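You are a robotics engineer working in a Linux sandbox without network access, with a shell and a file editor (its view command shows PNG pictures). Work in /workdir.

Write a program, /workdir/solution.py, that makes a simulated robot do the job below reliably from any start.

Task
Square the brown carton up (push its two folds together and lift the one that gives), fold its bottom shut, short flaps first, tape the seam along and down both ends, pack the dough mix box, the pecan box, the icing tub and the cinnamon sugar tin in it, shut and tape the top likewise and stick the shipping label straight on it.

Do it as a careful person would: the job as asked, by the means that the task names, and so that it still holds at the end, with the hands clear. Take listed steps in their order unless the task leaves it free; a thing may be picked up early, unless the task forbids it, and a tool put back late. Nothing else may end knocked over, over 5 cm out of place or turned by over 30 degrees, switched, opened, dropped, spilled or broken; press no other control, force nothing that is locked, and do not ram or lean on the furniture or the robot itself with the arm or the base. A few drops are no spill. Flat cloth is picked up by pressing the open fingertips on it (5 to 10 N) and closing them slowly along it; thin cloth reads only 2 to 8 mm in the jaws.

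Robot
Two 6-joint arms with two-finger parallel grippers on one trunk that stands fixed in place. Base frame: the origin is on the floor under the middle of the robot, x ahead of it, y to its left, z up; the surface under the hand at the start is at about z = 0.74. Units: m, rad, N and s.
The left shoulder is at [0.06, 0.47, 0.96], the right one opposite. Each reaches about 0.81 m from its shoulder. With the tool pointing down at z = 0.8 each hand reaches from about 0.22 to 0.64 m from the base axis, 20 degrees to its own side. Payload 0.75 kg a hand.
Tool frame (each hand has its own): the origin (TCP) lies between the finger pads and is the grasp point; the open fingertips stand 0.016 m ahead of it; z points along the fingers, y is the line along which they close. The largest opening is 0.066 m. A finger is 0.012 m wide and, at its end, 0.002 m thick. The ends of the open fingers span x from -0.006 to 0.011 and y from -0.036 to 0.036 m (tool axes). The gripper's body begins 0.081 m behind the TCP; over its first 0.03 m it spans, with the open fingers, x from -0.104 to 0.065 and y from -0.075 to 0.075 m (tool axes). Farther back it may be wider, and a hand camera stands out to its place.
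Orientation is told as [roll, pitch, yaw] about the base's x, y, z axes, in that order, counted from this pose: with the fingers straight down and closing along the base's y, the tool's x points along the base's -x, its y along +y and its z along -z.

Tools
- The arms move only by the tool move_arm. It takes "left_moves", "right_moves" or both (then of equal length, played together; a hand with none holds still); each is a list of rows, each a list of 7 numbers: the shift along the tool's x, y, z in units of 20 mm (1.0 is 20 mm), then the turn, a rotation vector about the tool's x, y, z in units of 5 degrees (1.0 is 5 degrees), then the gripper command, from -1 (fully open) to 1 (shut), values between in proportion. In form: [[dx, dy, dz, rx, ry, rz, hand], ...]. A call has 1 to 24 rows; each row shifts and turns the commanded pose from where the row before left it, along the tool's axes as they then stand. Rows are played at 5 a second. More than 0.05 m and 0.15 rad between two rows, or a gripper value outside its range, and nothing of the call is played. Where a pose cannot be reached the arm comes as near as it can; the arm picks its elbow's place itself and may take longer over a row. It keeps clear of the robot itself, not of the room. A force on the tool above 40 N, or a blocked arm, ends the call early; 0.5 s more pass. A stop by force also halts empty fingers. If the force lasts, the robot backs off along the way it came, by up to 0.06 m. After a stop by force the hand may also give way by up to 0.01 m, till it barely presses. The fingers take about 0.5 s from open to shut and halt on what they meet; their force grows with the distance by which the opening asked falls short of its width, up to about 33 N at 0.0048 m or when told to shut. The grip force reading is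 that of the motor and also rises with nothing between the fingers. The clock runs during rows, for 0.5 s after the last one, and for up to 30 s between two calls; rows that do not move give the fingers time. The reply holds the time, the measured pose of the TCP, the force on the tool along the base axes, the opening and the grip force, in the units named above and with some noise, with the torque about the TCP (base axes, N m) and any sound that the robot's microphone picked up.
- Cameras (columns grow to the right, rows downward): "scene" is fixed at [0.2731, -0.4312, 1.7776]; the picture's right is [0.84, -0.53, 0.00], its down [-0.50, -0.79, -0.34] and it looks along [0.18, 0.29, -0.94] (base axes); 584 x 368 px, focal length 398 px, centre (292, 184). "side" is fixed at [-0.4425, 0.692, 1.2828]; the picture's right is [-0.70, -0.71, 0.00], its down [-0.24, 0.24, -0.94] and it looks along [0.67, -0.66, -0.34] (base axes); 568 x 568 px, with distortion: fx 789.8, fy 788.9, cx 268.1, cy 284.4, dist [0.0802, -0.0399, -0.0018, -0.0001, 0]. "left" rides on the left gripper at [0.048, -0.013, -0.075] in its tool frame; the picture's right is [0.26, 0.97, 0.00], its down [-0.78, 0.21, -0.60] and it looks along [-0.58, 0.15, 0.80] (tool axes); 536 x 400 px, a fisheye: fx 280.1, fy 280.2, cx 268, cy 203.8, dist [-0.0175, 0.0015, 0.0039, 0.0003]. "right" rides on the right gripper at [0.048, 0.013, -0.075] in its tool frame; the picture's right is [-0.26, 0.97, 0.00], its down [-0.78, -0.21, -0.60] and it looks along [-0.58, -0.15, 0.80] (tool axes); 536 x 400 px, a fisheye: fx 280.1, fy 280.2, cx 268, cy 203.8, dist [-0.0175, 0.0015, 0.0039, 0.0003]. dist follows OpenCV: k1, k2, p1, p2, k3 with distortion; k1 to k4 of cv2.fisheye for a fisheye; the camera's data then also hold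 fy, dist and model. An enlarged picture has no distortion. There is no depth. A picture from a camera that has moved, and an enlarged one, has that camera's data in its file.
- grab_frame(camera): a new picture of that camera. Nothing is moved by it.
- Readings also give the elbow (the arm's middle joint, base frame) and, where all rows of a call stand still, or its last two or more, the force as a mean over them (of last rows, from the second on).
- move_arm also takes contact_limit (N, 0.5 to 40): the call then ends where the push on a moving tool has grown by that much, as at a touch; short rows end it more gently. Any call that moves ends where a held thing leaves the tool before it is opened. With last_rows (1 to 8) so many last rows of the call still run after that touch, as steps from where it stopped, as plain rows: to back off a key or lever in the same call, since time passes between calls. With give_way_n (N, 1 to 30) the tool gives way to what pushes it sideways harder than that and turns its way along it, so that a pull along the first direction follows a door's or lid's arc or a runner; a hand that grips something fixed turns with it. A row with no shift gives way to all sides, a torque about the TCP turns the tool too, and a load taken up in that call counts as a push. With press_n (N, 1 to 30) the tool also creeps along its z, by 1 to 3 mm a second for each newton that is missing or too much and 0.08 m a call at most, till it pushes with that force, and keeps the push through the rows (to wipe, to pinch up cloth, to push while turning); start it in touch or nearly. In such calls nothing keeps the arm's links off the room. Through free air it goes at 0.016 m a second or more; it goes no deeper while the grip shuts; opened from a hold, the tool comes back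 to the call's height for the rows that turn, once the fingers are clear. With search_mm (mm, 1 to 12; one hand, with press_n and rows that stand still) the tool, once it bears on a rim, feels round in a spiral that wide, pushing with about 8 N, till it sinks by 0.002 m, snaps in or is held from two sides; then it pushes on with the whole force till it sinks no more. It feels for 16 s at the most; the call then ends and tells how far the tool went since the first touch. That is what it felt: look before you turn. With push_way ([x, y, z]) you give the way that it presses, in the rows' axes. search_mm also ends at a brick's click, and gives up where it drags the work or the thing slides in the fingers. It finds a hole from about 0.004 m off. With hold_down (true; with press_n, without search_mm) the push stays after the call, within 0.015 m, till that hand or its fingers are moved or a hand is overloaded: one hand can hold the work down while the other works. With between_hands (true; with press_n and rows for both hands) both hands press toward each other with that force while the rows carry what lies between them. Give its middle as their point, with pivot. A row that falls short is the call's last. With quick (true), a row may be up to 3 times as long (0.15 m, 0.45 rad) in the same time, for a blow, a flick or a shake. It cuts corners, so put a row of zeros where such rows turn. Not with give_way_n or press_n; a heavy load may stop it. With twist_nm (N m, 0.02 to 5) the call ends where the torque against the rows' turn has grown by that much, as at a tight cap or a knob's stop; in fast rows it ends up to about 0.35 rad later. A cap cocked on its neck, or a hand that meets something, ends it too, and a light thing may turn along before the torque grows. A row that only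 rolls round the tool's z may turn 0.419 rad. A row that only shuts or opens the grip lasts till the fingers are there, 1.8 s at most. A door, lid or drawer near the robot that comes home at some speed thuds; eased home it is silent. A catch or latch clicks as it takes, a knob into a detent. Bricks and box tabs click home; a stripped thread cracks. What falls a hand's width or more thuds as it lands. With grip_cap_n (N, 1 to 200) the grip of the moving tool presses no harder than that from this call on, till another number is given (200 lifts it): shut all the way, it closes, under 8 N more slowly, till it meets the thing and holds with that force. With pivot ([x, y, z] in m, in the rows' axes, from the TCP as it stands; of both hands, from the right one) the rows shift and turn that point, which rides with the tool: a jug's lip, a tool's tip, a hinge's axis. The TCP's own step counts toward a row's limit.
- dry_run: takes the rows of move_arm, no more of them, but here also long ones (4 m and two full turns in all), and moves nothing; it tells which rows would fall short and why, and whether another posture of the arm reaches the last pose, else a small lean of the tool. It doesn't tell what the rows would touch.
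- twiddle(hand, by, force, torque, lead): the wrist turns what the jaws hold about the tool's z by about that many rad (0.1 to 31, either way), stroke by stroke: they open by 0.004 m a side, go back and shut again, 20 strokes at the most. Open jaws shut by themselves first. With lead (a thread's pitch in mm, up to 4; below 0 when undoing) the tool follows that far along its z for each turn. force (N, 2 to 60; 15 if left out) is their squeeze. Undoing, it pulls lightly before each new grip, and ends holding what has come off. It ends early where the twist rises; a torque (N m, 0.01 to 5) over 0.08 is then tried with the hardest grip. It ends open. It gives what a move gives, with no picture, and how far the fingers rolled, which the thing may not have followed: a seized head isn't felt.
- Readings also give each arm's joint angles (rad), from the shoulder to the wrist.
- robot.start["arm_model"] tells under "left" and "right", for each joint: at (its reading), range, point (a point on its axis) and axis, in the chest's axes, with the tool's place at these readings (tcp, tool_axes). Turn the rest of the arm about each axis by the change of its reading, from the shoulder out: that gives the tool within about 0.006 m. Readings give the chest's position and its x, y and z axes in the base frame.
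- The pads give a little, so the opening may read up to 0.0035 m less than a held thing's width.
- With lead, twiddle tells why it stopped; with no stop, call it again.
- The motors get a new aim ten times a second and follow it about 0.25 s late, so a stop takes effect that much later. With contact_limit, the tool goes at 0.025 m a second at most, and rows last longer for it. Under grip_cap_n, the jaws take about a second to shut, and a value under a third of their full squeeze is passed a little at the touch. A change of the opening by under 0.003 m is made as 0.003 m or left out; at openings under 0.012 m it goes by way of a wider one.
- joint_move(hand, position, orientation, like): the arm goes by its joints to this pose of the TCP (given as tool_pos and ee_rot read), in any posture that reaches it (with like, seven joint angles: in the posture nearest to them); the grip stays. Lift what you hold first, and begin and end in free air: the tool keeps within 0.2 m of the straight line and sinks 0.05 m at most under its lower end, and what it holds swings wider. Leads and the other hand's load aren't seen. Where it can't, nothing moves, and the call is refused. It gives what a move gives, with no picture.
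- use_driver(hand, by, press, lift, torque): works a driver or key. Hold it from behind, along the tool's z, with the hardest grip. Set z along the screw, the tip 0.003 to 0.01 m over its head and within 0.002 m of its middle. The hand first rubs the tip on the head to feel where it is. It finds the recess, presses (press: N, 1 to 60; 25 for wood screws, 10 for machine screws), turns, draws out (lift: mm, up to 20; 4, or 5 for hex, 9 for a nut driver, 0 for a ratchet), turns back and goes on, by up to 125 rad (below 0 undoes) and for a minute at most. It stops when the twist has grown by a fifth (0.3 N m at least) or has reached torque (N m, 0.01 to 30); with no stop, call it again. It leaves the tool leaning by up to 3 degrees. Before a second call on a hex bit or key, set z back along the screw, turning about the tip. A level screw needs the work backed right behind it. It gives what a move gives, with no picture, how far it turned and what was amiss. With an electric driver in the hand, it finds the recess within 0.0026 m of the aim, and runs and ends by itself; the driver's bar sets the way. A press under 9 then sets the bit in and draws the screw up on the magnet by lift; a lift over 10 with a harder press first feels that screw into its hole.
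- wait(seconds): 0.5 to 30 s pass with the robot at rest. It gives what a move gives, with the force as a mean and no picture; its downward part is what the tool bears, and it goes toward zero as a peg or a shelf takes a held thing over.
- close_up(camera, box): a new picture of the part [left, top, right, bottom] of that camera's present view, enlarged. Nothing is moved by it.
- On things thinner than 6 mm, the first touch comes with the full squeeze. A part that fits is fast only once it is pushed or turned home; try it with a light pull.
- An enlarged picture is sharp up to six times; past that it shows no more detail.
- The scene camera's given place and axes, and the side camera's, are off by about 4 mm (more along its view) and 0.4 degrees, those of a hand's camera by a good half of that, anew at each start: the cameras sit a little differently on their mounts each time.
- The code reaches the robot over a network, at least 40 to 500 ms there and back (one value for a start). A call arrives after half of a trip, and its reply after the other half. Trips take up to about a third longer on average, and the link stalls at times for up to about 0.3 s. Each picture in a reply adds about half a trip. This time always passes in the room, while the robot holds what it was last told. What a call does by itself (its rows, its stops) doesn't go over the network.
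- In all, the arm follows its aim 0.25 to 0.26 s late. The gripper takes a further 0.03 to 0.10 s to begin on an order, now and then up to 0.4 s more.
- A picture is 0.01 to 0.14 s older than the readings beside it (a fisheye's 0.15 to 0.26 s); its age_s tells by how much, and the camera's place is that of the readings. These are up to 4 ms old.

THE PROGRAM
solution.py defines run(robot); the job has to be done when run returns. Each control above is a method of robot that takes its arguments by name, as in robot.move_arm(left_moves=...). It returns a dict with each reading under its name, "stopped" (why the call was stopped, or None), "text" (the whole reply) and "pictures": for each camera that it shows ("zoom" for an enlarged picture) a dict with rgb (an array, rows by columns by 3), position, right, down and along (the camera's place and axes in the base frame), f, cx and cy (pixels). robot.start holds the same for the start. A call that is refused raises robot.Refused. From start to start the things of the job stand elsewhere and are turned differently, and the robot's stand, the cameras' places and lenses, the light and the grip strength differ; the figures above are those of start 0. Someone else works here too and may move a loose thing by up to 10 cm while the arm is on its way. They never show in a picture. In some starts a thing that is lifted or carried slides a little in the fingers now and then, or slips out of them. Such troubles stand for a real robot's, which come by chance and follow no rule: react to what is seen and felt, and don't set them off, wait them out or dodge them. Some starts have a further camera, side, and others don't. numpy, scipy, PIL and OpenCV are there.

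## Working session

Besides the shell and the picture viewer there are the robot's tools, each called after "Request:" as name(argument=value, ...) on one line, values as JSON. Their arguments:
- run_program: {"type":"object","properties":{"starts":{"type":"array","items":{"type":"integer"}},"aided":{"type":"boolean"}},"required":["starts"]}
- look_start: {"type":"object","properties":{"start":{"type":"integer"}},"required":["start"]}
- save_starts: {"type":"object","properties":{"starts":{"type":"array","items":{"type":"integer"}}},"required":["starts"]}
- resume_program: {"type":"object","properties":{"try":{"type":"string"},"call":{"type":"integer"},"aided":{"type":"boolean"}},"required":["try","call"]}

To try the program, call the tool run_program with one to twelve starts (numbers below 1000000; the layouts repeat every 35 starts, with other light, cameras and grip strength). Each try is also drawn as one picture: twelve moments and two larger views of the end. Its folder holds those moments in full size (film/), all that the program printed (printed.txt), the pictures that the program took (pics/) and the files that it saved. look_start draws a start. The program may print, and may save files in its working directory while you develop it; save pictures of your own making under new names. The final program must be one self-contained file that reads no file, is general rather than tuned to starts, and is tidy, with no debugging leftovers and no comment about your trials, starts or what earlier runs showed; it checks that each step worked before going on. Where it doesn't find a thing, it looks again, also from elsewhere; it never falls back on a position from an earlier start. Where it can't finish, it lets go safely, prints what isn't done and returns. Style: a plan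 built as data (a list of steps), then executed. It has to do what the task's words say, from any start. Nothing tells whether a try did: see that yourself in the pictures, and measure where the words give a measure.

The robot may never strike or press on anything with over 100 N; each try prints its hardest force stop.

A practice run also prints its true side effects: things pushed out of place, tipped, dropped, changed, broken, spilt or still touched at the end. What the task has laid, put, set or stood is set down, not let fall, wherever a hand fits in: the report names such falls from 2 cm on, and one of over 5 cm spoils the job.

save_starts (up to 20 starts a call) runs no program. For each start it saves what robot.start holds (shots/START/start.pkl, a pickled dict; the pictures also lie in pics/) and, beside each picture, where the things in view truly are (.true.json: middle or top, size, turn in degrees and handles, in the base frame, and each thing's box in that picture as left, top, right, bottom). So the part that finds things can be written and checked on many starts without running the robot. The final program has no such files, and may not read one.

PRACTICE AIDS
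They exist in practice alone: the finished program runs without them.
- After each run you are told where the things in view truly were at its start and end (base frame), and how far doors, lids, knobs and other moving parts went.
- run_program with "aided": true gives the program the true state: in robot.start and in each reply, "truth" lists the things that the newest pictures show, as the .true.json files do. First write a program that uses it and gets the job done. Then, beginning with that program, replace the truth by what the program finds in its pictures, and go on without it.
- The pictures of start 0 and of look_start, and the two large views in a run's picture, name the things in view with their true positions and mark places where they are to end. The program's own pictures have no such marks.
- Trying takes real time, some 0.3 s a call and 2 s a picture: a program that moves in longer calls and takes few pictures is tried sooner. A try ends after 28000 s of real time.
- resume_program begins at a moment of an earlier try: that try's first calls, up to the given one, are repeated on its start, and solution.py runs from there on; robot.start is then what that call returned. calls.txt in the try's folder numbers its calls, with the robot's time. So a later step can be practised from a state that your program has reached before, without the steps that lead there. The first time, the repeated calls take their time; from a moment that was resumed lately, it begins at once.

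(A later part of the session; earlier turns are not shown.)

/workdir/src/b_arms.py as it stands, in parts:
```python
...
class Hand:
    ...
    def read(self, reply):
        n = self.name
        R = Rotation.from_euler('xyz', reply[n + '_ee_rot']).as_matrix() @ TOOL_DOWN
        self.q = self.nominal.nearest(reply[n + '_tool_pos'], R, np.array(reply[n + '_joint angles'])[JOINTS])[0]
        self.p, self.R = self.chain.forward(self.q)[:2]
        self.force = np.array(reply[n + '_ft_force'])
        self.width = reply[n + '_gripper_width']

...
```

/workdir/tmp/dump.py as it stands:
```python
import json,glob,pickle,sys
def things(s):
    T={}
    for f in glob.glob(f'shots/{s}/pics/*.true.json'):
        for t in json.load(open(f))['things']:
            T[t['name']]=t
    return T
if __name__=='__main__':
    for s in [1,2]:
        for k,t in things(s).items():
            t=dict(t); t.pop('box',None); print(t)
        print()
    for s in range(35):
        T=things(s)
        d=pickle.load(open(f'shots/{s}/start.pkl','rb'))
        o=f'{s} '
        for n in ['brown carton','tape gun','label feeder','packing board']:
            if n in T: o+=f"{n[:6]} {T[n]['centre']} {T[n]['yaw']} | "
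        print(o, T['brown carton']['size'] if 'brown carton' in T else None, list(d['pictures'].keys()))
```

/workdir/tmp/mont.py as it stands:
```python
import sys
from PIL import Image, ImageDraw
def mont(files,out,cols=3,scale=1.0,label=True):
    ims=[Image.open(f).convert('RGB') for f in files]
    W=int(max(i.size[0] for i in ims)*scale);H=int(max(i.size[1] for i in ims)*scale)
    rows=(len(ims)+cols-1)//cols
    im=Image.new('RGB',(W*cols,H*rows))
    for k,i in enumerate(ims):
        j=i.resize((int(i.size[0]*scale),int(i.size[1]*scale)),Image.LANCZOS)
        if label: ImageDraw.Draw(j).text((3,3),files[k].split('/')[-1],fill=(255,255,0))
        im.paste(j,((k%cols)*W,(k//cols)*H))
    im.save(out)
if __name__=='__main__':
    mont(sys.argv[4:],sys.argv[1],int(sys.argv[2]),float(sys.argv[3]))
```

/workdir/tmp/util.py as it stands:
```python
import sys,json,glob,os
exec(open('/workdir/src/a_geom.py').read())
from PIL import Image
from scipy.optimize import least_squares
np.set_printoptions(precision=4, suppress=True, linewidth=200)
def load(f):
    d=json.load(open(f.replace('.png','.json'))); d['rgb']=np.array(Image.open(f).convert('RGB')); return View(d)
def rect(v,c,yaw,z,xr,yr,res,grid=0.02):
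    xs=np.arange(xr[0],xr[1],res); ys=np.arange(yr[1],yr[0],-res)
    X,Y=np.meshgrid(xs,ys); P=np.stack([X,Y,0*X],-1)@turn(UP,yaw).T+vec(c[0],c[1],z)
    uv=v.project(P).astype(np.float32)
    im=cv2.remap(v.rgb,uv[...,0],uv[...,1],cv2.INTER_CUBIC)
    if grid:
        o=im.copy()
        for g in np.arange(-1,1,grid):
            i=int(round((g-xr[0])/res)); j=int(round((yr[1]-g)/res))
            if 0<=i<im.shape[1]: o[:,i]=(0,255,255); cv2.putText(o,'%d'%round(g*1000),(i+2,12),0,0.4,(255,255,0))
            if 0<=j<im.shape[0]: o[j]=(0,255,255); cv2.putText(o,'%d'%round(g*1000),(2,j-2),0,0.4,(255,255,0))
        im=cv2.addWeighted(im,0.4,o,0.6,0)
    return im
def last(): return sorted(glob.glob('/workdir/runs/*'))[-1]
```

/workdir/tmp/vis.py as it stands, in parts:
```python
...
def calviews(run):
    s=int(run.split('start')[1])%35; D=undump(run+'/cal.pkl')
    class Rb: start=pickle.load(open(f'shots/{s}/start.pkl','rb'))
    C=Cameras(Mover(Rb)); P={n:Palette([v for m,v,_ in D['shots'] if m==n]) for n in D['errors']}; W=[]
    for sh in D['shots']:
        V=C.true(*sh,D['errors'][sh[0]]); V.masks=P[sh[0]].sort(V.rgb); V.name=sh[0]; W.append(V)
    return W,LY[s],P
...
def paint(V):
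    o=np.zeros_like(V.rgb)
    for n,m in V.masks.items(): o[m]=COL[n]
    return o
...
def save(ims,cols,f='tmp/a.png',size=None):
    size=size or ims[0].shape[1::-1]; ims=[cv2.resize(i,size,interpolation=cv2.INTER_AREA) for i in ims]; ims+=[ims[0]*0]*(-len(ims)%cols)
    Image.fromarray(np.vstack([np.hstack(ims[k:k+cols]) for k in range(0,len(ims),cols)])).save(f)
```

```bash
cd /workdir && sed -n 280,520p src/f_steps.py; cat src/dev.py
```

```text
        def path(side, along, R, grip):
            def pose(angle, off=-0.004, force=0):
                return holding(box.on(side, angle, 0.06, off) + along * u, R, grip, force * box.flap(side, angle)[2])

            return ([pose(0, -0.035).but(0.06 * UP), pose(0, -0.035), pose(0)]
                    + [pose(a, force=-0.15 * a) for a in (-12, -24, -36, -48)] + [pose(-15), pose(-10).but(0.07 * UP)])

        def one_tip(lean, away, side):
            toward = turn(UP, away) @ u
            return path(FAR, 0.06, frame(leaning(toward, lean), x=side * toward), SHUT)

        def two_tips(side, skew):
            return path(NEAR, 0.04, frame(-UP, x=turn(UP, skew) @ v * side), OPEN)

        rules = dict(touch=('walls', 'flaps'), gap=0.01)
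        ways = arms.pair(arms.ways(self.left, one_tip, choices((45, 52, 60), (0, 15, 30), (1, -1)), width=0.0, **rules),
                         arms.ways(self.right, two_tips, choices((1, -1), (0, -15, 15)), **rules))
        note('splay', *ways)
        arms.enter(*ways)
        self.move(*(way.poses[1:3] for way in ways), step=0.01)
        see('in')
        self.move(*(way.poses[3:7] for way in ways), step=0.006)
        see('wide')
        self.move(*(way.poses[7:] for way in ways), step=0.01)
        see('splayed')

    def pick(self, hand, good, leans):
        """Take one of the goods from where it stands. Returns the tool's axes and its depth in the good's frame."""
        arms = self.arms
        foot, facing = self.eyes.good(good)
        self.room[good.name] = [Block(foot + good.size[2] / 2 * UP, good.size, turn(UP, facing))]
        height = good.size[2] - 0.018

        def grasp(lean):
            return frame(leaning(vec(1, 0, 0), lean), x=vec(1, 0, 0))

        def path(lean, yaw):
            R = turn(UP, facing + yaw) @ grasp(lean)
            down = holding(foot + height * UP, R, OPEN)
            return [down.but(-0.07 * R[:, 2]), down, down.but(0.09 * UP, grip=SHUT)]

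        yaws = range(0, 360, 30 if good.round else 180)
        way = arms.choose(hand, path, [(0.06 * k, lean, yaw) for k, lean in enumerate(leans) for yaw in yaws], touch=(good.name,))
        note('pick', way)
        arms.enter(way)
        arms.settle(hand)
        self.go(hand, way.poses[1], step=0.01)
        arms.play({hand: [hand.goal.but(grip=SHUT)] * 7}, grip_cap_n=20)
        see('grasp', P=hand.p)
        del self.room[good.name]
        R = grasp(way.option[0])
        sole = TIP - height * UP @ R
        spots = [vec(x, 0, z) for x in np.linspace(-1, 1, 3) * (good.size[0] - good.size[1]) / 2 for z in (0.024, good.size[2] - 0.024)]
        hand.carry(np.array([(*(sole + spot @ R), good.size[1] / 2) for spot in spots]), good.weight, sole)
        self.go(hand, way.poses[2], step=0.012)
        return R

    def put(self, way, good):
        """Go down a way with one of the goods till it stands, let go, and go back up."""
        arms, hand = self.arms, way.hand
        arms.enter(way)
        arms.settle(hand)
        self.go(hand, way.poses[1:], step=0.01)
        see('down', P=hand.p)
        log(arms.feel(hand, -UP, 0.04))
        hand.carry()
        arms.grip(hand, jaw(good.size[1] + 0.01))
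        see('let go', P=hand.p)
        self.go(hand, [pose.but(grip=hand.goal.grip) for pose in way.poses[-2::-1]], step=0.015)
        arms.grip(hand, OPEN)

    def relay(self, good):
        """Set one of the goods where the right hand can take it."""
        grasp = self.pick(self.left, good, (15, -15, 25, -25, 35, -35, 45, -45))

        def path(yaw):
            down = holding(DECK + 0.012 * UP, turn(UP, yaw) @ grasp, SHUT, offset=self.left.point)
            return [down.but(0.1 * UP), down.but(0.04 * UP), down]

        way = self.arms.choose(self.left, path, [(0, yaw) for yaw in range(0, 360, 30)], touch=('stand',))
        note('relay', way)
        self.put(way, good)
        self.park(self.left)

    def pack(self, good):
        """Set one of the goods into its quarter of the carton, tilted so that the hand keeps to the middle."""
        box = self.model(self.eyes.standing(self.box))
        grasp = self.pick(self.right, good, (-12,))
        along, across = good.berth

        def path(tilt):
            def pose(part, height):
                R = turn(box.u, -np.sign(across) * tilt * part) @ turn(UP, box.facing + 90 * np.sign(along)) @ grasp
                return holding(box.at(along * (0.6 + 0.4 * part), across * part, height - WALL), R, SHUT, offset=self.right.point)

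            return [pose(0.3, WALL + FLAP + 0.03), pose(0.5, 0.14), pose(1, 0.09), pose(1, 0.026)]

        way = self.arms.choose(self.right, path, choices((12, 15, 9)), touch=('walls',), gap=0.005, width=good.size[1])
        note('pack', way)
        self.put(way, good)

    def fetch_gun(self):
        arms, hand = self.arms, self.right
        centre, facing = self.gun_home = self.eyes.gun()
        G = turn(UP, facing)

        def path(skew, roll, slant):
            R = G @ turn(UP, skew) @ turn(vec(1, 0, 0), roll) @ gun_grasp(slant)
            grasp = holding(centre + G @ GUN_GRIP, R, jaw(0.05), offset=PADS)
            return [grasp.but(0.07 * UP), grasp, grasp.but(0.04 * UP, grip=SHUT), grasp.but(0.16 * UP, grip=SHUT)]

        way = arms.choose(hand, path, choices((0, -7, 7, -14, 14), (0, -6, 6), (15, 5)), touch=('table',), gap=0.01)
        note('gun', way)
        arms.enter(way)
        self.go(hand, way.poses[1], step=0.01)
        arms.settle(hand)
        arms.grip(hand, SHUT)
        arms.grip(hand, SHUT)
        self.go(hand, way.poses[2], step=0.01)
        self.go(hand, way.poses[3], step=0.015)
        self.gun_way = way
        self.carry_gun()
        self.go(hand, hand.goal.but(0.14 * UP, R=hand.goal.R @ turn(vec(0, 1, 0), 35)))
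        arms.play({hand: [hand.goal] * 10}, grip_cap_n=14)
        arms.grip(hand, SHUT, grip_cap_n=200)

    def carry_gun(self):
        grasp = gun_grasp(GUN_SLANT)
        self.right.carry(np.column_stack([(GUN_BALLS[:, :3] - GUN_GRIP) @ grasp + PADS, GUN_BALLS[:, 3]]), GUN_WEIGHT,
                         (GUN_ROLLER - GUN_GRIP) @ grasp + PADS)

    def tape(self):
        """Hold the long flaps shut, and run the gun up one end, along the seam and down the other end."""
        arms, left, right = self.arms, self.left, self.right
        box = self.model(self.eyes.standing(self.box))
        u, v, end, shift = box.u, box.v, HALF_LONG + 0.014, np.zeros(3)

        def fingertip(lean, away):
            toward = heading(box.facing + away)
            R = frame(leaning(toward, lean), x=toward)
            return [holding(box.at(0.06, 0.064, up), R, SHUT) for up in (0.04, -0.002)]

        def roller(along, up, tilt, push=NO_PUSH):
            R = turn(u, -GUN_DROOP) @ frame(-v, x=turn(v, tilt) @ -UP) @ gun_grasp(GUN_SLANT)
            return holding(box.at(along, 0, up) + shift, R, SHUT, push, right.point)

        def on_top(along):
            return along, 0.014, np.interp(along, (-end, -0.04, 0.08), (first, middle, -30))

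        def stroke(*tilts):
            nonlocal first, middle, last
            first, middle, last = tilts
            return ([roller(-end - 0.005, 0.028, first), roller(-end - 0.025, 0.01, first), roller(-end - 0.025, -0.048, first),
                     roller(-end + 0.02, -0.048, first)] + [roller(*on_top(a)) for a in np.linspace(-0.11, end + 0.015, 7)]
                    + [roller(end, 0, last), roller(end - 0.02, -0.06, last), roller(end + 0.03, -0.06, last + 15),
                       roller(end + 0.06, 0.05, last + 25)])

        def press(station, push, follow=0.8):
            """Press the roller on at a station, and let the track follow the surface. Tells whether tape was drawn."""
            arms.heard = ''
            self.go(right, roller(*station, push), step=0.006, spin=3)
            shift[:] -= follow * unit(push) * (unit(push) @ right.lag()) if follow else 0
            drawn = arms.heard.count('rip')
            tell('%.3f %.3f' % station[:2])
            return drawn

        def lay(stations, push, patience):
            """Roll along stations; where no tape is drawn for a while, go back and try beside the track."""
            laid = 0
            for aside in (-0.012, 0.024, -0.036, 0.048, None):
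                for k in range(laid, len(stations)):
                    if press(stations[k], push):
                        laid = k
                        if stations[k] == stations[-1]:
                            return
                    elif k - laid >= patience:
                        break
                else:
                    return
                if aside is None:
                    raise Unfinished('the tape does not stick')
                self.go(right, right.goal.but(-0.008 * unit(push), push=NO_PUSH), step=0.006)
                shift[:] += aside * v
                self.go(right, roller(*stations[laid]).but(-0.008 * unit(push)), step=0.01)

        first = middle = last = 0
        rules = dict(ignore=('flaps', 'walls'))
        bracer = arms.choose(left, fingertip, choices((48, 42, 55), (45, 55, 35, 65)), gap=0.005, width=0.0, **rules)
        runner = arms.choose(right, stroke, choices((-4, -12), (-15, -22), (-70, -62)), width=0.022, **rules)
        note('tape', bracer, runner)
        stroke(*runner.option)
        arms.enter(runner)
        self.go(right, runner.poses[0])
        arms.settle(right)
        tell('hover', 'scene')
        self.go(right, runner.poses[1:3], step=0.015)
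        self.go(left, left.goal.but(push=-50 * UP - 2 * u))
        shift += u * (arms.feel(right, u, 0.08, 0.004) - 0.025)
        lay([(-end, up, first) for up in (-0.048, -0.048, -0.048)], 9.5 * u, 2)
        lay([(-end, up, first) for up in (-0.048, -0.036, -0.024, -0.012, 0)], 9.5 * u, 3)
        press((-end + 0.004, 0.018, first), 4 * u, 0)
        press((-end + 0.016, 0.019, first), NO_PUSH, 0)
        lay([on_top(along) for along in (-0.12, *np.arange(-0.12, -0.03, 0.014))], -22 * UP, 4)
        self.go(left, left.goal.but(0.05 * UP, push=NO_PUSH), step=0.015)
        arms.grip(left, SHUT)
        self.go(left, bracer.poses, step=0.015)
        lay([on_top(along) for along in np.arange(-0.036, 0.07, 0.014)], -22 * UP, 3)
        self.go(left, left.goal.but(push=-50 * UP + 2 * u))
        for along in np.arange(0.07, 0.17, 0.006):
            press(on_top(along), -22 * UP, 0)
            if right.lag()[2] > 0.005:
                break
            shift[2] -= 0.5 * right.lag()[2]
        for up, tilt, push in ((0.008, -40, -10 * UP - 2 * u), (0.004, -50, -4 * UP - 4 * u), (0.002, -60, -7 * u)):
            press((along, up, tilt), push, 0)
        lay([(along, up, last) for up in (0.002, 0.002, 0.002, -0.008, -0.018, -0.028, -0.038)], -9.5 * u, 3)
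        press((along, -0.048, last), -9.5 * u)
        tell('down', 'side', 0.2)
        for tilt in (-60, -50, -42, -35):
            press((along, -0.048, tilt), -5 * u, 0)
        tell('cut', 'side', 0.15)
        for out, up in ((0.03, -0.05), (0.06, -0.03), (0.07, 0.02), (0.07, 0.06), (0.07, 0.09)):
            press((along + out, up, -45), NO_PUSH, 0)
        self.go(left, bracer.poses[0].but(0.05 * UP), step=0.015)
        tell('off', 'side', 0.24)

    def return_gun(self):
        arms, hand, way = self.arms, self.right, self.gun_way
        self.park(self.left)
        arms.travel(hand, way.q[3])
        self.go(hand, way.poses[2], step=0.01)
        self.go(hand, way.poses[1].but(0.003 * UP, grip=SHUT), step=0.005)
        hand.carry()
        arms.grip(hand, jaw(0.05))
        self.go(hand, way.poses[0], step=0.01)
        box = self.box
        arms.grip(hand, OPEN)
        arms.enter(arms.choose(hand, lambda k, a: [Pose(box.at(-0.25, -0.03, -0.02), frame(leaning(turn(UP, k) @ -box.u, a), x=-box.u))], choices((0, -30, -60), (20, 10, 30))))
        arms.look('right')
        tell('end', 'scene', 0.4)


np.set_printoptions(precision=4, suppress=True, linewidth=200)
LOG=open('log.txt','a'); J=None; CAM='side'
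def log(*a): print(*a,file=LOG,flush=True)
def truth(r,name):
    for t in r.get('truth',[]):
        if t['name']==name: return t
def brief(T):
    o=[]
    for t in T:
        n=t['name']
        if n=='brown carton': o.append('BOX%.0f,%.0f,%.0f/y%.0f/t%s'%(*np.array(t['centre'])*1000,t['yaw'],t['tilt']))
        elif 'now' in t and (abs(t['now'])>2.5 and 'back wall' not in n and 'right wall' not in n): o.append(''.join(w[0] if w!='back' else 'K' for w in n.split()[2:]).replace('f','F',1).replace('bF','b').replace('tF','t').replace('bf','b').replace('tf','t')+'%.0f'%t['now'])
        elif n in [g.name for g in GOODS]: o.append('%s%.0f,%.0f,%.0f/%s'%(n[:3],*((np.array(t['centre'])-J.box.c)@J.box.R*1000),t['tilt']))
        elif "gun" in n and (t['tilt'] or len(J.right.load)): o.append('GUN%.0f,%.0f,%.0f/t%s'%(*((np.array(t['centre'])-J.box.c)@J.box.R*1000),t['tilt']))
    return ' '.join(sorted(o))
def note(tag,*ways):
    log(tag,' | '.join('%s %s m%.2f q%s'%(w.hand.name[0],w.option,w.merit,np.round(w.q[0]/DEG).astype(int)) for w in ways))
def see(tag,cam='side',P=None,half=0.24):
    A=J.arms; T=[]
    if cam:
        if cam=='side' and not has_side(): cam='scene'
        V=VIEWS.get(cam) or VIEWS.setdefault(cam,A.look(cam)); P=vec(0.4,-0.17,0.92) if P is None else P
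        h=half*V.f[0]/np.linalg.norm(P-V.p); c=V.project(P); H,W=V.rgb.shape[:2]; h=min(h,H/2-1); c=np.clip(c,h,vec(W,H)-h)
        T=A.robot.close_up(camera=cam,box=[float(x) for x in (*(c-h),*(c+h))]).get('truth',[])
    else: T=A.reply.get('truth',[])
    s=f"{tag} #{CALLS[0]} "
    for h in A.hands:
        t=str(np.round((h.p-h.goal.p)*1000).astype(int))
        if h.side>0 and np.linalg.norm(h.p-PREV[0])<0.001: continue
        if h.side>0: PREV[0]=h.p
        if np.linalg.norm(h.p[:2]-vec(0.4,-0.2))<0.42: s+=f"|{h.name[0]} e{np.round((h.p-h.goal.p)*1000).astype(int)} F{np.round(h.force).astype(int)} w{h.width*1000:.0f} "
    b=brief(T).split(); new=[x for x in b if x not in LAST]; LAST[:]=b or LAST
    log(s,A.heard.replace('heard: ','*'),' '.join(new)); A.heard=''
PREV=[0]; VIEWS={}; CALLS=[0]; LAST=[]
class Counted:
    def __init__(s,r): s.r=r; s.start=r.start; s.Refused=r.Refused
    def __getattr__(s,n):
        def f(**k): CALLS[0]+=1; return getattr(s.r,n)(**k)
        return f
class Eyes:
    def __init__(s,A): s.A=A; s.T={}
    def grab(s,cams=('scene',)):
        s.T={t['name']:t for c in cams for t in s.A.robot.grab_frame(camera=c)['truth']}; return s.T
    def lying(s):
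        t=s.grab()['brown carton']; log(' lying',t['centre'],t['yaw'],t['tilt']); return vec(*t['centre'][:2],TABLE),t['yaw']+90
    def standing(s,prior):
        T=s.grab(('scene','side') if has_side() else ('scene',)); F=[x for n,x in T.items() if n.endswith('flap')]
        long=lambda x:'front' in x['name'] or 'back' in x['name']
        fs=[((bearing(x['axis'])+(90 if long(x) else 0))-prior.facing+90)%180-90+prior.facing for x in F]
        f=np.mean([a for a,x in zip(fs,F) if long(x)] or fs); B=Carton(prior.c,f); C=[]; S=[]
        for x in F:
            d=np.array(x['pivot'])-prior.c; side=(0,int(np.sign(d@B.v))) if long(x) else (int(np.sign(d@B.u)),0); S.append(side)
            C.append(np.array(x['pivot'])-B.out(side)*(0.0865 if long(x) else 0.1215))
        top=max(x['pivot'][2] for x in F); c=np.mean(C,0); c[2]=0.937 if top>0.9 else 0.851; B=Carton(c,f,list(prior.angles.values()))
        for x,side in zip(F,S):
            if x['pivot'][2]>c[2]-0.03: B.angles[side]=x['now']
        log(' box',B.c,round(f),list(B.angles.values()),'top',top); return B
    def good(s,g):
        t=s.grab(('scene','side') if has_side() else ('scene',))[g.name]; return np.array(t['centre'])-g.size[2]/2*UP,t['yaw']
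    def gun(s):
        A=s.A; A.grip(A.right,OPEN); A.enter(A.choose(A.right,lambda k:[Pose(vec(0.44,-0.55,0.93),turn(UP,k)@gun_grasp(38))],choices((10,-10,20,-20)))); g=s.grab(('right','scene'))['red tape gun']
        return np.array(g['centre']),g['yaw']
def begin(robot,call0=0,grips=(OPEN,OPEN),angles=(0,0,0,0)):
    global J
    CALLS[0]=call0; J=Job(Counted(robot)); A=J.arms
    for h,g in zip(A.hands,grips):
        h.goal.grip=OPEN if g=='hold' else g; A.jump(h,h.q)
        if g=='hold': A.go(h,h.goal.but(-0.011*UP,push=-14*UP))
    J.box=Carton((0.4,-0.18,0.937),FACING,angles)
    return J
def why(A,hand,make,options,touch=(),ignore=(),width=0.066,gap=0.02):
    out=[]
    for o in options:
        P=make(*o[1:])
        for fl in (0,1):
            q,room=hand.chain.inverse(np.array([p.p for p in P]),np.array([p.R for p in P]),fl)
            g=A.gaps(hand,q,width,touch,ignore); j=np.abs(np.diff(q,axis=0)).max(initial=0)
            names=[n for n in A.room if n not in ignore and A.gaps(hand,q,width,touch,[m for m in A.room if m!=n]).min()<0.003]
            sc=min((room.min()-0.07)/0.2,(np.abs(q[:,4]).min()-0.2)/0.2,g.min()/gap,(1-j)*3)
            out.append((sc,'%s fl%d room %.2f@%d q5 %.0f@%d jump %.2f gap %.0f@%d %s q%s'%(o[1:],fl,room.min(),room.argmin(),np.abs(q[:,4]).min()/DEG,np.abs(q[:,4]).argmin(),j,g.min()*1000,g.argmin(),names,np.round(q[room.argmin()]/DEG).astype(int))))
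    for s in sorted(out,reverse=True)[:4]: log('   ',s[1])
_choose=Mover.choose
def choose(A,hand,make,options,**k):
    try: return _choose(A,hand,make,options,**k)
    except Unfinished: why(A,hand,make,options,**k); raise
Mover.choose=choose
def has_side():
    if 'side' not in VIEWS:
        try: VIEWS['side']=J.arms.look('side')
        except J.arms.robot.Refused: VIEWS['side']=None
    return VIEWS['side'] is not None
def gun_rel(tag):
    h=J.right; see(tag,P=h.p,half=0.2); r=J.arms.robot.grab_frame(camera='right'); g=truth(r,'red tape gun')
    if g: log('   gun',g['yaw'],g['tilt'],'in tool',np.round((np.array(g['centre'])-h.p)@h.R*1000),'slant',round(np.arccos(-h.R[2,2])/DEG),'w',h.width)
def tell(tag,cam=None,half=0.13):
    A=J.arms; h=J.right; B=J.box; P=h.p+h.R@h.point
    T=A.reply.get('truth',[])
    if cam:
        V=VIEWS.get(cam) or VIEWS.setdefault(cam,A.look(cam)); c=V.project(P+0.03*UP); k=half*V.f[0]/np.linalg.norm(P-V.p); H,W=V.rgb.shape[:2]; c=np.clip(c,k,vec(W,H)-k)
        T=A.robot.close_up(camera=cam,box=[float(x) for x in (*(c-k),*(c+k))]).get('truth',[])
    b=brief(T).split(); new=[x for x in b if x not in LAST]; LAST[:]=b or LAST
    log('%s #%d vuz%s lag%s w%.1f'%(tag,CALLS[0],np.round((P-B.c)@B.R*1000).astype(int),np.round(h.lag()@B.R*1000).astype(int),h.width*1000),A.heard.replace('heard: ','*'),' '.join(new)); A.heard=''

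import pickle
def dump(name,**k):
    def plain(o):
        if isinstance(o,View): return dict(vars(o),VIEW=1)
        if isinstance(o,(list,tuple)): return [plain(x) for x in o]
        if isinstance(o,dict): return {a:plain(b) for a,b in o.items()}
        return o
    pickle.dump(plain(k),open(name+'.pkl','wb'))
def showcal(J):
    for n,e in J.cameras.errors.items(): log(n,np.round(e[:-6]/DEG,2),np.round(e[-6:-3]*1000,1),np.round(e[-3:]/DEG,2))
    dump('cal',errors=J.cameras.errors,shots=J.shots)
```

```bash
cd /workdir && cat src_old/exp10*; cat tmp/vis.py tmp/sh2.sh tmp/off.py; ls tmp | head -100; ls runs | tail -5
```

```text
def square(A):
    L,R=A.left,A.right
    c,u,v,_=carton(A.robot.start); c[2]=0.74
    def P(a,b,w): return c+a*u+b*v+w*UP
    def lt(p,T,F=0,Fz=0,w=0.066):
        Rt=frame(-UP*np.cos(T*DEG)-u*np.sin(T*DEG),y=u)
        return holding(p,Rt,vec(0.004,w/2,0.016),jaw(w),-F*u+Fz*UP)
    def rt(p,T,F=0,Fz=0):
        Rt=frame(-UP*np.cos(T*DEG)+u*np.sin(T*DEG),y=u)
        return holding(p,Rt,vec(0.004,-0.033,0.016),OPEN,F*u+Fz*UP)
    def tip(h): return ((h.p+h.R@vec(0.004,h.width/2*(1 if h is L else -1),0.016))-c)@np.column_stack([u,v,UP])
    TL,TR,b=25,20,0.0
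    A.jump(L,L.goal); A.jump(R,R.goal)
    A.move(left=lt(P(0.135,b,0.2),TL),right=rt(P(-0.305,b,0.2),TR))
    A.move(left=lt(P(0.135,b,0.012),TL),right=rt(P(-0.305,b,0.012),TR),step=0.015); A.settle(L,R); state(A,'near')
    A.feel(L,-UP,0.03); A.feel(R,-UP,0.03); state(A,'down')
    zl,zr=tip(L)[2],tip(R)[2]; log('table',zl,zr)
    for hl,hr in ((-0.001,0.007),(-0.001,0.009),(-0.001,0.005)):
        A.move(left=lt(P(0.13,b,zl+hl),TL),right=rt(P(-0.295,b,zr+hr),TR),step=0.005); A.settle(R,within=0.001)
        log('  H0',tip(L)-vec(0,0,zl),tip(R)-vec(0,0,zr))
        A.move(left=lt(P(0.12,b,zl+hl),TL,3),right=rt(P(-0.29,b,zr+hr),TR,3),step=0.003)
        log('  H1',tip(L)-vec(0,0,zl),tip(R)-vec(0,0,zr))
        A.move(left=lt(P(0.12,b,zl+hl),TL,22),right=rt(P(-0.29,b,zr+hr),TR,22),step=0.003); state(A,'sq %g %g'%(hl,hr))
        log('  H2',tip(L)-vec(0,0,zl),tip(R)-vec(0,0,zr))
        def C(g): return P(-0.12-0.17*np.cos(g*DEG),b,zr+0.004+0.17*np.sin(g*DEG))
        A.move(left=lt(P(0.12,b,zl+hl),TL,22),right=rt(C(14),TR,22,2),step=0.005); state(A,' lift')
        log('  H3',tip(L)-vec(0,0,zl),tip(R)-vec(0,0,zr))
        g=carton(A.reply)[3]
        if g>6: break
        A.move(left=lt(P(0.12,b,zl+hl),TL,5),right=rt(C(2),TR,5),step=0.005)
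        A.move(left=lt(P(0.13,b,zl+hl),TL,0),right=rt(P(-0.30,b,zr+hr),TR,0),step=0.005); state(A,' rel')
        c,u,v,_=carton(A.reply); c[2]=0.74
    A.move(left=[lt(P(0.12,b,zl+hl),TL+10,18,0,w) for w in np.linspace(0.066,0,12)],right=rt(C(14),TR,18,1)); state(A,'shut')
    for g,F in ((20,18),(30,14),(45,9),(60,5),(75,3),(88,2)):
        s=0.13*(1-np.cos(g*DEG))
        A.move(left=lt(P(0.12-s,b,zl+0.002),max(TL+10,g-35),F,0,0),right=rt(C(g)-s*u,TR,F,0.5),step=0.006); state(A,'g%d'%g)
        log('  H',tip(L)-vec(0,0,zl),tip(R)-vec(0,0,zr))
    snap(A,'')
    c,u,v,g0=carton(A.reply); c[2]=0.74
    if g0<60: return
    def top(g,press,back=0):
        s=0.17-0.022/np.sin(g*DEG)
        return rt(P(-0.124-s*np.cos(g*DEG)-back,0,0.004+s*np.sin(g*DEG)-press),TR)
    A.move(right=top(g0,0.006),step=0.004); state(A,'press'); snap(A,'')
    A.move(left=[lt(P(0.16,0,0.05),40,w=0),lt(P(0.27,0,0.28),30,w=0)]); state(A,'left off'); snap(A,'')
    for g in (100,110,120,130,140):
        A.move(right=top(g,0.008),step=0.006); state(A,'o%d'%g); snap(A,'')
    for g in (130,120,110,100,90,80,70):
        A.move(right=top(g,0.004 if g>100 else -0.005),step=0.008); state(A,'b%d'%g)
    A.move(right=top(70,-0.08),step=0.008); state(A,'up'); snap(A,'')
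    A.take(A.robot.wait(seconds=10)); state(A,'waited')
def run(robot):
    A=Arms(robot); square(A)
import os,pickle,sys,time,json,glob
os.chdir('/workdir/tmp'); exec(open('../solution.py').read()); os.chdir('/workdir')
from PIL import Image
def unplain(o):
    if isinstance(o,dict) and 'VIEW' in o: V=View.__new__(View); vars(V).update(o); return V
    if isinstance(o,list): return [unplain(x) for x in o]
    if isinstance(o,dict): return {a:unplain(b) for a,b in o.items()}
    return o
def undump(f): return unplain(pickle.load(open(f,'rb')))
LY=pickle.load(open('tmp/layouts.pkl','rb'))
def calviews(run):
    s=int(run.split('start')[1])%35; D=undump(run+'/cal.pkl')
    class Rb: start=pickle.load(open(f'shots/{s}/start.pkl','rb'))
    C=Cameras(Mover(Rb)); P={n:Palette([v for m,v,_ in D['shots'] if m==n]) for n in D['errors']}; W=[]
    for sh in D['shots']:
        V=C.true(*sh,D['errors'][sh[0]]); V.masks=P[sh[0]].sort(V.rgb); V.name=sh[0]; W.append(V)
    return W,LY[s],P
COL=dict(card=(170,130,80),orange=(255,120,0),yellow=(255,255,0),red=(255,0,0),green=(0,255,0),blue=(0,100,255),pale=(230,230,230),dark=(40,40,40))
def paint(V):
    o=np.zeros_like(V.rgb)
    for n,m in V.masks.items(): o[m]=COL[n]
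    return o
def overlay(c,parts):
    o=np.dstack([(c.values*100+128).astype(np.uint8)]*3); m=c.cover(parts).astype(np.uint8); o[(m-cv2.erode(m,np.ones((3,3))))>0]=(255,0,0); return o
def save(ims,cols,f='tmp/a.png',size=None):
    size=size or ims[0].shape[1::-1]; ims=[cv2.resize(i,size,interpolation=cv2.INTER_AREA) for i in ims]; ims+=[ims[0]*0]*(-len(ims)%cols)
    Image.fromarray(np.vstack([np.hstack(ims[k:k+cols]) for k in range(0,len(ims),cols)])).save(f)
#!/bin/bash
cd /workdir; rm -f tmp/a.png; d=${5:-$(ls -dt runs/* | head -1)}; date +%T; sed 's/  */ /g; s/\[ /[/g' $d/log.txt | cut -c1-220 | tail -${N:-70}
[ "$2" -gt 0 ] && python3 tmp/mont.py tmp/a.png $3 $4 $(ls $d/pics/*$1.png | tail -$2); true
# offline kinematic run:  python3 tmp/off.py 'statements' [angles] [z]
import sys,pickle,os,time
os.chdir('/workdir/tmp'); open('log.txt','w').close()
src=open('../solution.py').read(); exec(src)
VERB=int(os.environ.get('V',0)); OUT=[]
def log(*a):
    if VERB: print(*a)
    elif a and str(a[0]).startswith('   '): OUT.append('\n'+' '.join(map(str,a)))
def see(*a,**k): pass
def note(tag,*ways): OUT.append(tag+' '+','.join('%s%.1f'%(str(tuple(round(x,3) if isinstance(x,float) else x for x in w.option)).replace(' ',''),w.merit) for w in ways))
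APART=[9,'']
def put(h,pose,q):
    h.goal,h.goal_q,h.p,h.R,h.q=pose,q,pose.p,pose.R,q; h.width=max(0,(1-pose.grip)*0.033)
def play(A,paths,**o):
    for k in range(len(next(iter(paths.values())))):
        for h,P in paths.items():
            q,room=h.chain.nearest(P[k].p,P[k].R,h.q)
            if room<0.02 or abs(q[4])<0.12 or np.abs(q-h.q).max()>0.7: OUT.append('!%s room%.2f q%s'%(h.name[0],room,np.round(q/DEG).astype(int)))
            put(h,P[k],q)
        (a,ra),(b,rb)=(balls(h,h.q,h.width) for h in A.hands)
        d=(np.linalg.norm(a[:,None]-b,axis=-1)-ra[:,None]-rb).min()
        if d<APART[0]: APART[:]=d,OUT[-1].split()[0] if OUT else ''
def jump(A,h,q):
    p,R,_,_=h.chain.forward(q); put(h,Pose(p,R,h.goal.grip),q); return True
Arms.play=play; Arms.jump=jump; Arms.take=lambda A,r:None; Arms.feel=lambda A,h,w,m,*a,**k:m/2
class Rb:
    start=pickle.load(open('../shots/24/start.pkl','rb'))
    def wait(**k): pass
class Eyes:
    def __init__(s,A): pass
    def standing(s,prior): return Carton(BOX[:3],BOX[3],list(prior.angles.values()))
    def lying(s): return vec(*BOX[:2],TABLE),BOX[3]
    def gun(s): return GUN
    def good(s,g): return GOODAT.pop(0)
GUN=vec(0.47,-0.55,0.769),5
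def gun_rel(*a): pass
ang=eval(sys.argv[2]) if len(sys.argv)>2 else (0,0,0,0)
ZS=eval(sys.argv[3]) if len(sys.argv)>3 else (0.937,0.851)
CASES=eval(os.environ.get('C','[(0.40,-0.18,46),(0.37,-0.15,38),(0.37,-0.21,54),(0.46,-0.15,54),(0.46,-0.21,38),(0.45,-0.20,52)]'))
for z in ZS:
  for x,y,f in CASES:
    BOX=(x,y,z,f); OUT.clear(); APART[:]=9,''; t=time.time()
    J=Job(Rb); J.model(Carton((x,y,z),f,ang))
    try: exec(sys.argv[1])
    except Unfinished as e: OUT.append('UNF '+str(e))
    print(BOX,' '.join(OUT)[:int(os.environ.get('W',700))],'| apart %.0f %s %.1fs'%(APART[0]*1000,APART[1],time.time()-t))
a.png
b.sh
ba.py
ba2.py
ba3.py
ba4.py
colors.py
dump.py
fr.py
gunpos.py
k.py
lay.png
lay.py
layouts.pkl
lg.sh
log.txt
m0.png
m1.png
mont.py
off.py
pick_survey.py
sh2.sh
show.sh
t1.py
t2.py
t3.py
t4.py
t5.py
t6.py
t7.py
truecam.py
util.py
vis.py
089_start16
089_start24
089_start3
090_start16
090_start24
```

View /workdir/start0/pics/000_scene.png

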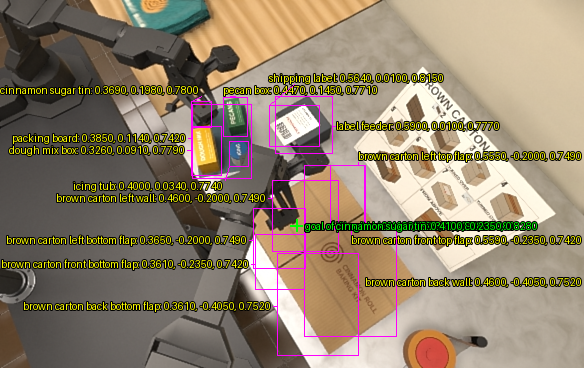

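```bash
cd /workdir && cat > tmp/t8.py <<'E'
exec(open('/workdir/tmp/vis.py').read())
W,T,P=calviews('runs/090_start16')
save([V.rgb for V in W],5,size=(400,298))
for n,t in T.items() if isinstance(T,dict) else [(t['name'],t) for t in T]:
    print(n,{k:v for k,v in t.items() if k not in('name','box')})
E
python3 tmp/t8.py | cut -c1-230
```

```text
brown carton {'centre': [0.431, -0.074, 0.742], 'size': [0.24, 0.111, 0.004], 'yaw': -81.0, 'tilt': 0, 'foot_top_z': [0.74, 0.743]}
dough mix box {'centre': [0.353, 0.255, 0.779], 'size': [0.11, 0.052, 0.068], 'yaw': 83.0, 'tilt': 0, 'foot_top_z': [0.745, 0.813]}
brown carton inside {'top': [0.382, -0.082, 0.828], 'size': [0.228, 0.158], 'yaw': -81.0}
pecan box {'centre': [0.46, 0.332, 0.771], 'size': [0.09, 0.046, 0.052], 'yaw': 83.0, 'tilt': 0, 'foot_top_z': [0.745, 0.797]}
icing tub {'centre': [0.437, 0.214, 0.774], 'size': [0.054, 0.054, 0.058], 'yaw': 80.0, 'tilt': 0, 'foot_top_z': [0.745, 0.803]}
cinnamon sugar tin {'centre': [0.373, 0.368, 0.78], 'size': [0.046, 0.046, 0.07], 'yaw': 80.0, 'tilt': 0, 'foot_top_z': [0.745, 0.815]}
shipping label {'centre': [0.603, 0.167, 0.815], 'size': [0.076, 0.114, 0.0], 'yaw': -82.0, 'tilt': 0, 'foot_top_z': [0.814, 0.816]}
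packing board {'centre': [0.406, 0.289, 0.742], 'size': [0.21, 0.16, 0.005], 'yaw': 80.0, 'tilt': 0, 'foot_top_z': [0.74, 0.745]}
brown carton left bottom flap {'centre': [0.332, -0.054, 0.749], 'handles': [[0.302, -0.086, 0.75]], 'moves': 'turns', 'axis': [0.15, -0.99, 0.03], 'pivot': [0.375, -0.047, 0.749], 'now': 0.0, 'shut_open': [90.0, 0.0]}
brown carton front bottom flap {'centre': [0.333, -0.089, 0.742], 'handles': [[0.293, -0.056, 0.742]], 'moves': 'turns', 'axis': [-0.15, 0.99, 0.0], 'pivot': [0.376, -0.083, 0.742], 'now': 0.0, 'shut_open': [90.0, 0.0]}
brown carton left wall {'centre': [0.426, -0.039, 0.749], 'moves': 'turns', 'axis': [-0.99, -0.15, 0.0], 'pivot': [0.439, -0.123, 0.75], 'now': 2.0, 'shut_open': [90.0, 0.0]}
label feeder {'centre': [0.629, 0.171, 0.777], 'size': [0.12, 0.118, 0.075], 'yaw': -82.0, 'tilt': 0, 'foot_top_z': [0.74, 0.815]}
brown carton left top flap {'centre': [0.52, -0.025, 0.749], 'handles': [[0.554, -0.02, 0.749]], 'moves': 'turns', 'axis': [-0.15, 0.99, -0.03], 'pivot': [0.477, -0.032, 0.749], 'now': 0.0, 'shut_open': [90.0, 0.0]}
brown carton back bottom flap {'centre': [0.359, -0.257, 0.752], 'handles': [[0.331, -0.301, 0.752]], 'moves': 'turns', 'axis': [0.15, -0.99, 0.0], 'pivot': [0.402, -0.25, 0.752], 'now': 0.0, 'shut_open': [90.0, 0.0]}
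brown carton front top flap {'centre': [0.529, -0.059, 0.742], 'handles': [[0.563, -0.054, 0.742]], 'moves': 'turns', 'axis': [0.15, -0.99, 0.0], 'pivot': [0.486, -0.066, 0.742], 'now': 0.0, 'shut_open': [90.0, 0.0]}
brown carton back wall {'centre': [0.457, -0.242, 0.752], 'moves': 'turns', 'axis': [-0.99, -0.15, 0.0], 'pivot': [0.475, -0.361, 0.75], 'now': 178.0, 'shut_open': [90.0, 0.0]}
```

View /workdir/tmp/a.png

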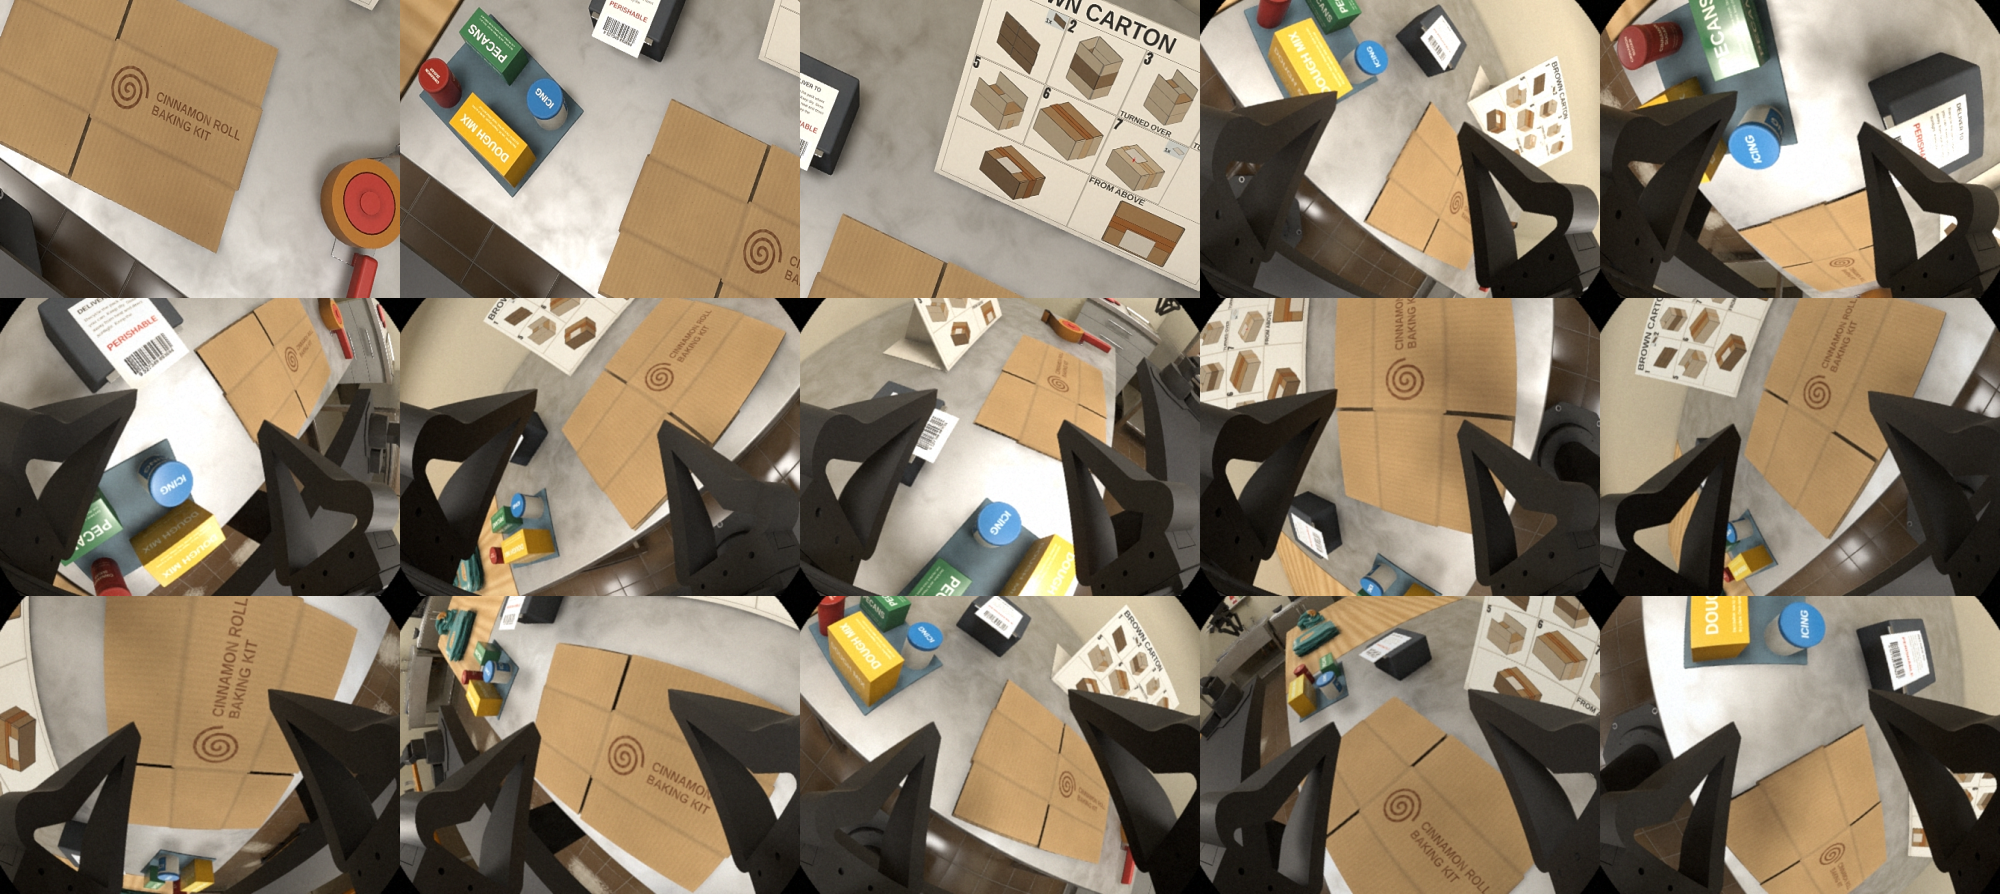

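```bash
cd /workdir && cat > tmp/t8.py <<'E'
exec(open('/workdir/tmp/vis.py').read())
ims=[]
for r in ('runs/090_start16','runs/090_start24'):
    W,T,P=calviews(r)
    ims+=[paint(W[k]) for k in (0,1,4,5,7)]
save(ims,5,size=(400,298))
E
python3 tmp/t8.py; cat tmp/gunpos.py | head -30; python3 - <<'E'
import pickle,numpy as np
L=pickle.load(open('/workdir/tmp/layouts.pkl','rb'))
for s in range(35):
    T=L[s]; g=lambda n:T.get(n) if isinstance(T,dict) else next((t for t in T if t['name']==n),None)
    o=''
    for n in ('brown carton','packing board','label feeder'):
        t=g(n); o+=' %s'%(('%.2f,%.2f,%4.0f'%(*t['centre'][:2],t['yaw']+90)) if t else '-')+' |'
    print(s,o,end='\n' if s%2 else '   ')
E
```

```text
exec(open('tmp/util.py').read()); exec(open('tmp/dump.py').read().split('if __name__')[0])
ims=[]
for s in range(35):
    fs={c:glob.glob(f'shots/{s}/pics/*{c}.png')[0] for c in ('scene','side','right')}
    best=None
    for cam in ('scene','side','right'):
        v=load(fs[cam]); im=rect(v,(0,0),0,0.78,(0.2,0.75),(-0.9,-0.3),0.002,0)
        hsv=cv2.cvtColor(im,cv2.COLOR_RGB2HSV).astype(int)
        m=((hsv[...,0]>=7)&(hsv[...,0]<=17)&(hsv[...,1]>165)&(hsv[...,2]>70)).astype(np.uint8)
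        n,lab,st,ce=cv2.connectedComponentsWithStats(m)
        if n>1:
            k=1+st[1:,4].argmax()
            if st[k,4]>400 and best is None: best=(cam,round(0.2+ce[k][0]*0.002,2),round(-0.3-ce[k][1]*0.002,2),st[k,4])
    T=things(s); t=T.get('brown carton'); o=''
    if t and best:
        c=np.array(t['centre']); u=turn(UP,t['yaw'])@vec(-1,0,0); vv=np.cross(u,UP)
        d=vec(best[1],best[2],0)-c; o='roll gap %.2f v %.2f'%(-d@u-0.29-0.055,d@vv)
    if t:
        c=np.array(t['centre']); u=turn(UP,t['yaw'])@vec(-1,0,0); vv=np.cross(u,UP)
        for n in ('dough mix box','pecan box','icing tub','cinnamon sugar tin','label feeder','packing board'):
            if n in T:
                q=T[n]; R=turn(UP,q['yaw']); pts=np.array([np.array(q['centre'])+R@vec(a*q['size'][0]/2,b*q['size'][1]/2,0)-c for a in(1,-1) for b in (1,-1)])
                if 'tub' in n or 'tin' in n: g=(np.array(q['centre'])-c)@u-q['size'][0]/2
                else: g=(pts@u).min()
                if g-0.12<0.16: o+=' | %s %.2f v%.2f'%(n[:5],g-0.12,(np.array(q['centre'])-c)@vv)
    print(s,best,o)
0  0.46,-0.23,   0 | 0.39,0.11, 158 | 0.59,0.01,   0 |   1  0.37,-0.14,  -2 | - | - |
2  0.46,-0.18,   0 | 0.37,0.10, 192 | 0.59,0.06,   0 |   3  0.46,-0.08,   1 | 0.39,0.19,   0 | 0.58,0.19,  10 |
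4  0.43,-0.01,  -1 | - | - |   5  0.50,-0.12, -12 | 0.38,0.18,  -5 | 0.59,0.16, -25 |
6  0.41,-0.04,   0 | 0.35,0.23,   0 | 0.54,0.21,   0 |   7  0.52,-0.15, -11 | 0.37,0.15, 169 | 0.58,0.18,  -8 |
8  0.47,-0.19, -14 | 0.36,0.17,   8 | 0.62,0.09,  34 |   9  0.47,-0.15,   5 | 0.45,0.21,   9 | - |
10  - | 0.35,0.12, 169 | - |   11  0.41,-0.14,   0 | 0.38,0.10,   5 | 0.54,0.11,   0 |
12  0.45,-0.17, -15 | 0.34,0.10,  -4 | 0.54,0.11,  15 |   13  0.44,-0.15,  13 | 0.43,0.22,  92 | 0.62,0.12,   3 |
14  0.38,-0.23,  17 | 0.38,0.12,   3 | 0.55,0.06,  -7 |   15  0.41,-0.18,   0 | 0.35,0.07,   0 | - |
16  0.43,-0.07,   9 | 0.41,0.29, 170 | 0.63,0.17,   8 |   17  0.46,-0.09,   0 | 0.38,0.23, 189 | 0.59,0.16,   0 |
18  0.45,-0.27,  -5 | 0.39,0.09, -89 | - |   19  - | 0.41,0.16, 182 | - |
20  0.43,-0.18,   5 | 0.37,0.12, 166 | 0.58,0.04,  -9 |   21  0.37,-0.06,  11 | 0.35,0.25, 203 | - |
22  0.42,-0.21,  22 | 0.38,0.18, 162 | - |   23  - | 0.35,0.20, 202 | - |
24  0.38,-0.01,  -2 | 0.36,0.32,  15 | - |   25  0.40,-0.15, -13 | 0.36,0.14,   6 | 0.54,0.10,  10 |
26  0.47,-0.11,  -8 | 0.35,0.18,   9 | - |   27  0.51,-0.04,   0 | 0.46,0.26,  -3 | 0.64,0.21,   0 |
28  0.43,-0.17, -10 | 0.38,0.16, -14 | 0.56,0.12,   0 |   29  0.47,-0.18,  -6 | 0.39,0.16, 179 | 0.57,0.13,  25 |
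30  - | - | - |   31  0.49,-0.22,  22 | 0.41,0.14, 196 | 0.61,0.03,   4 |
32  0.36,-0.20,   5 | 0.34,0.16, 175 | - |   33  - | 0.40,0.20, 100 | 0.59,0.11,   0 |
34  0.46,-0.22,   5 | 0.39,0.09,  93 | 0.60,0.10, -24 |   
```

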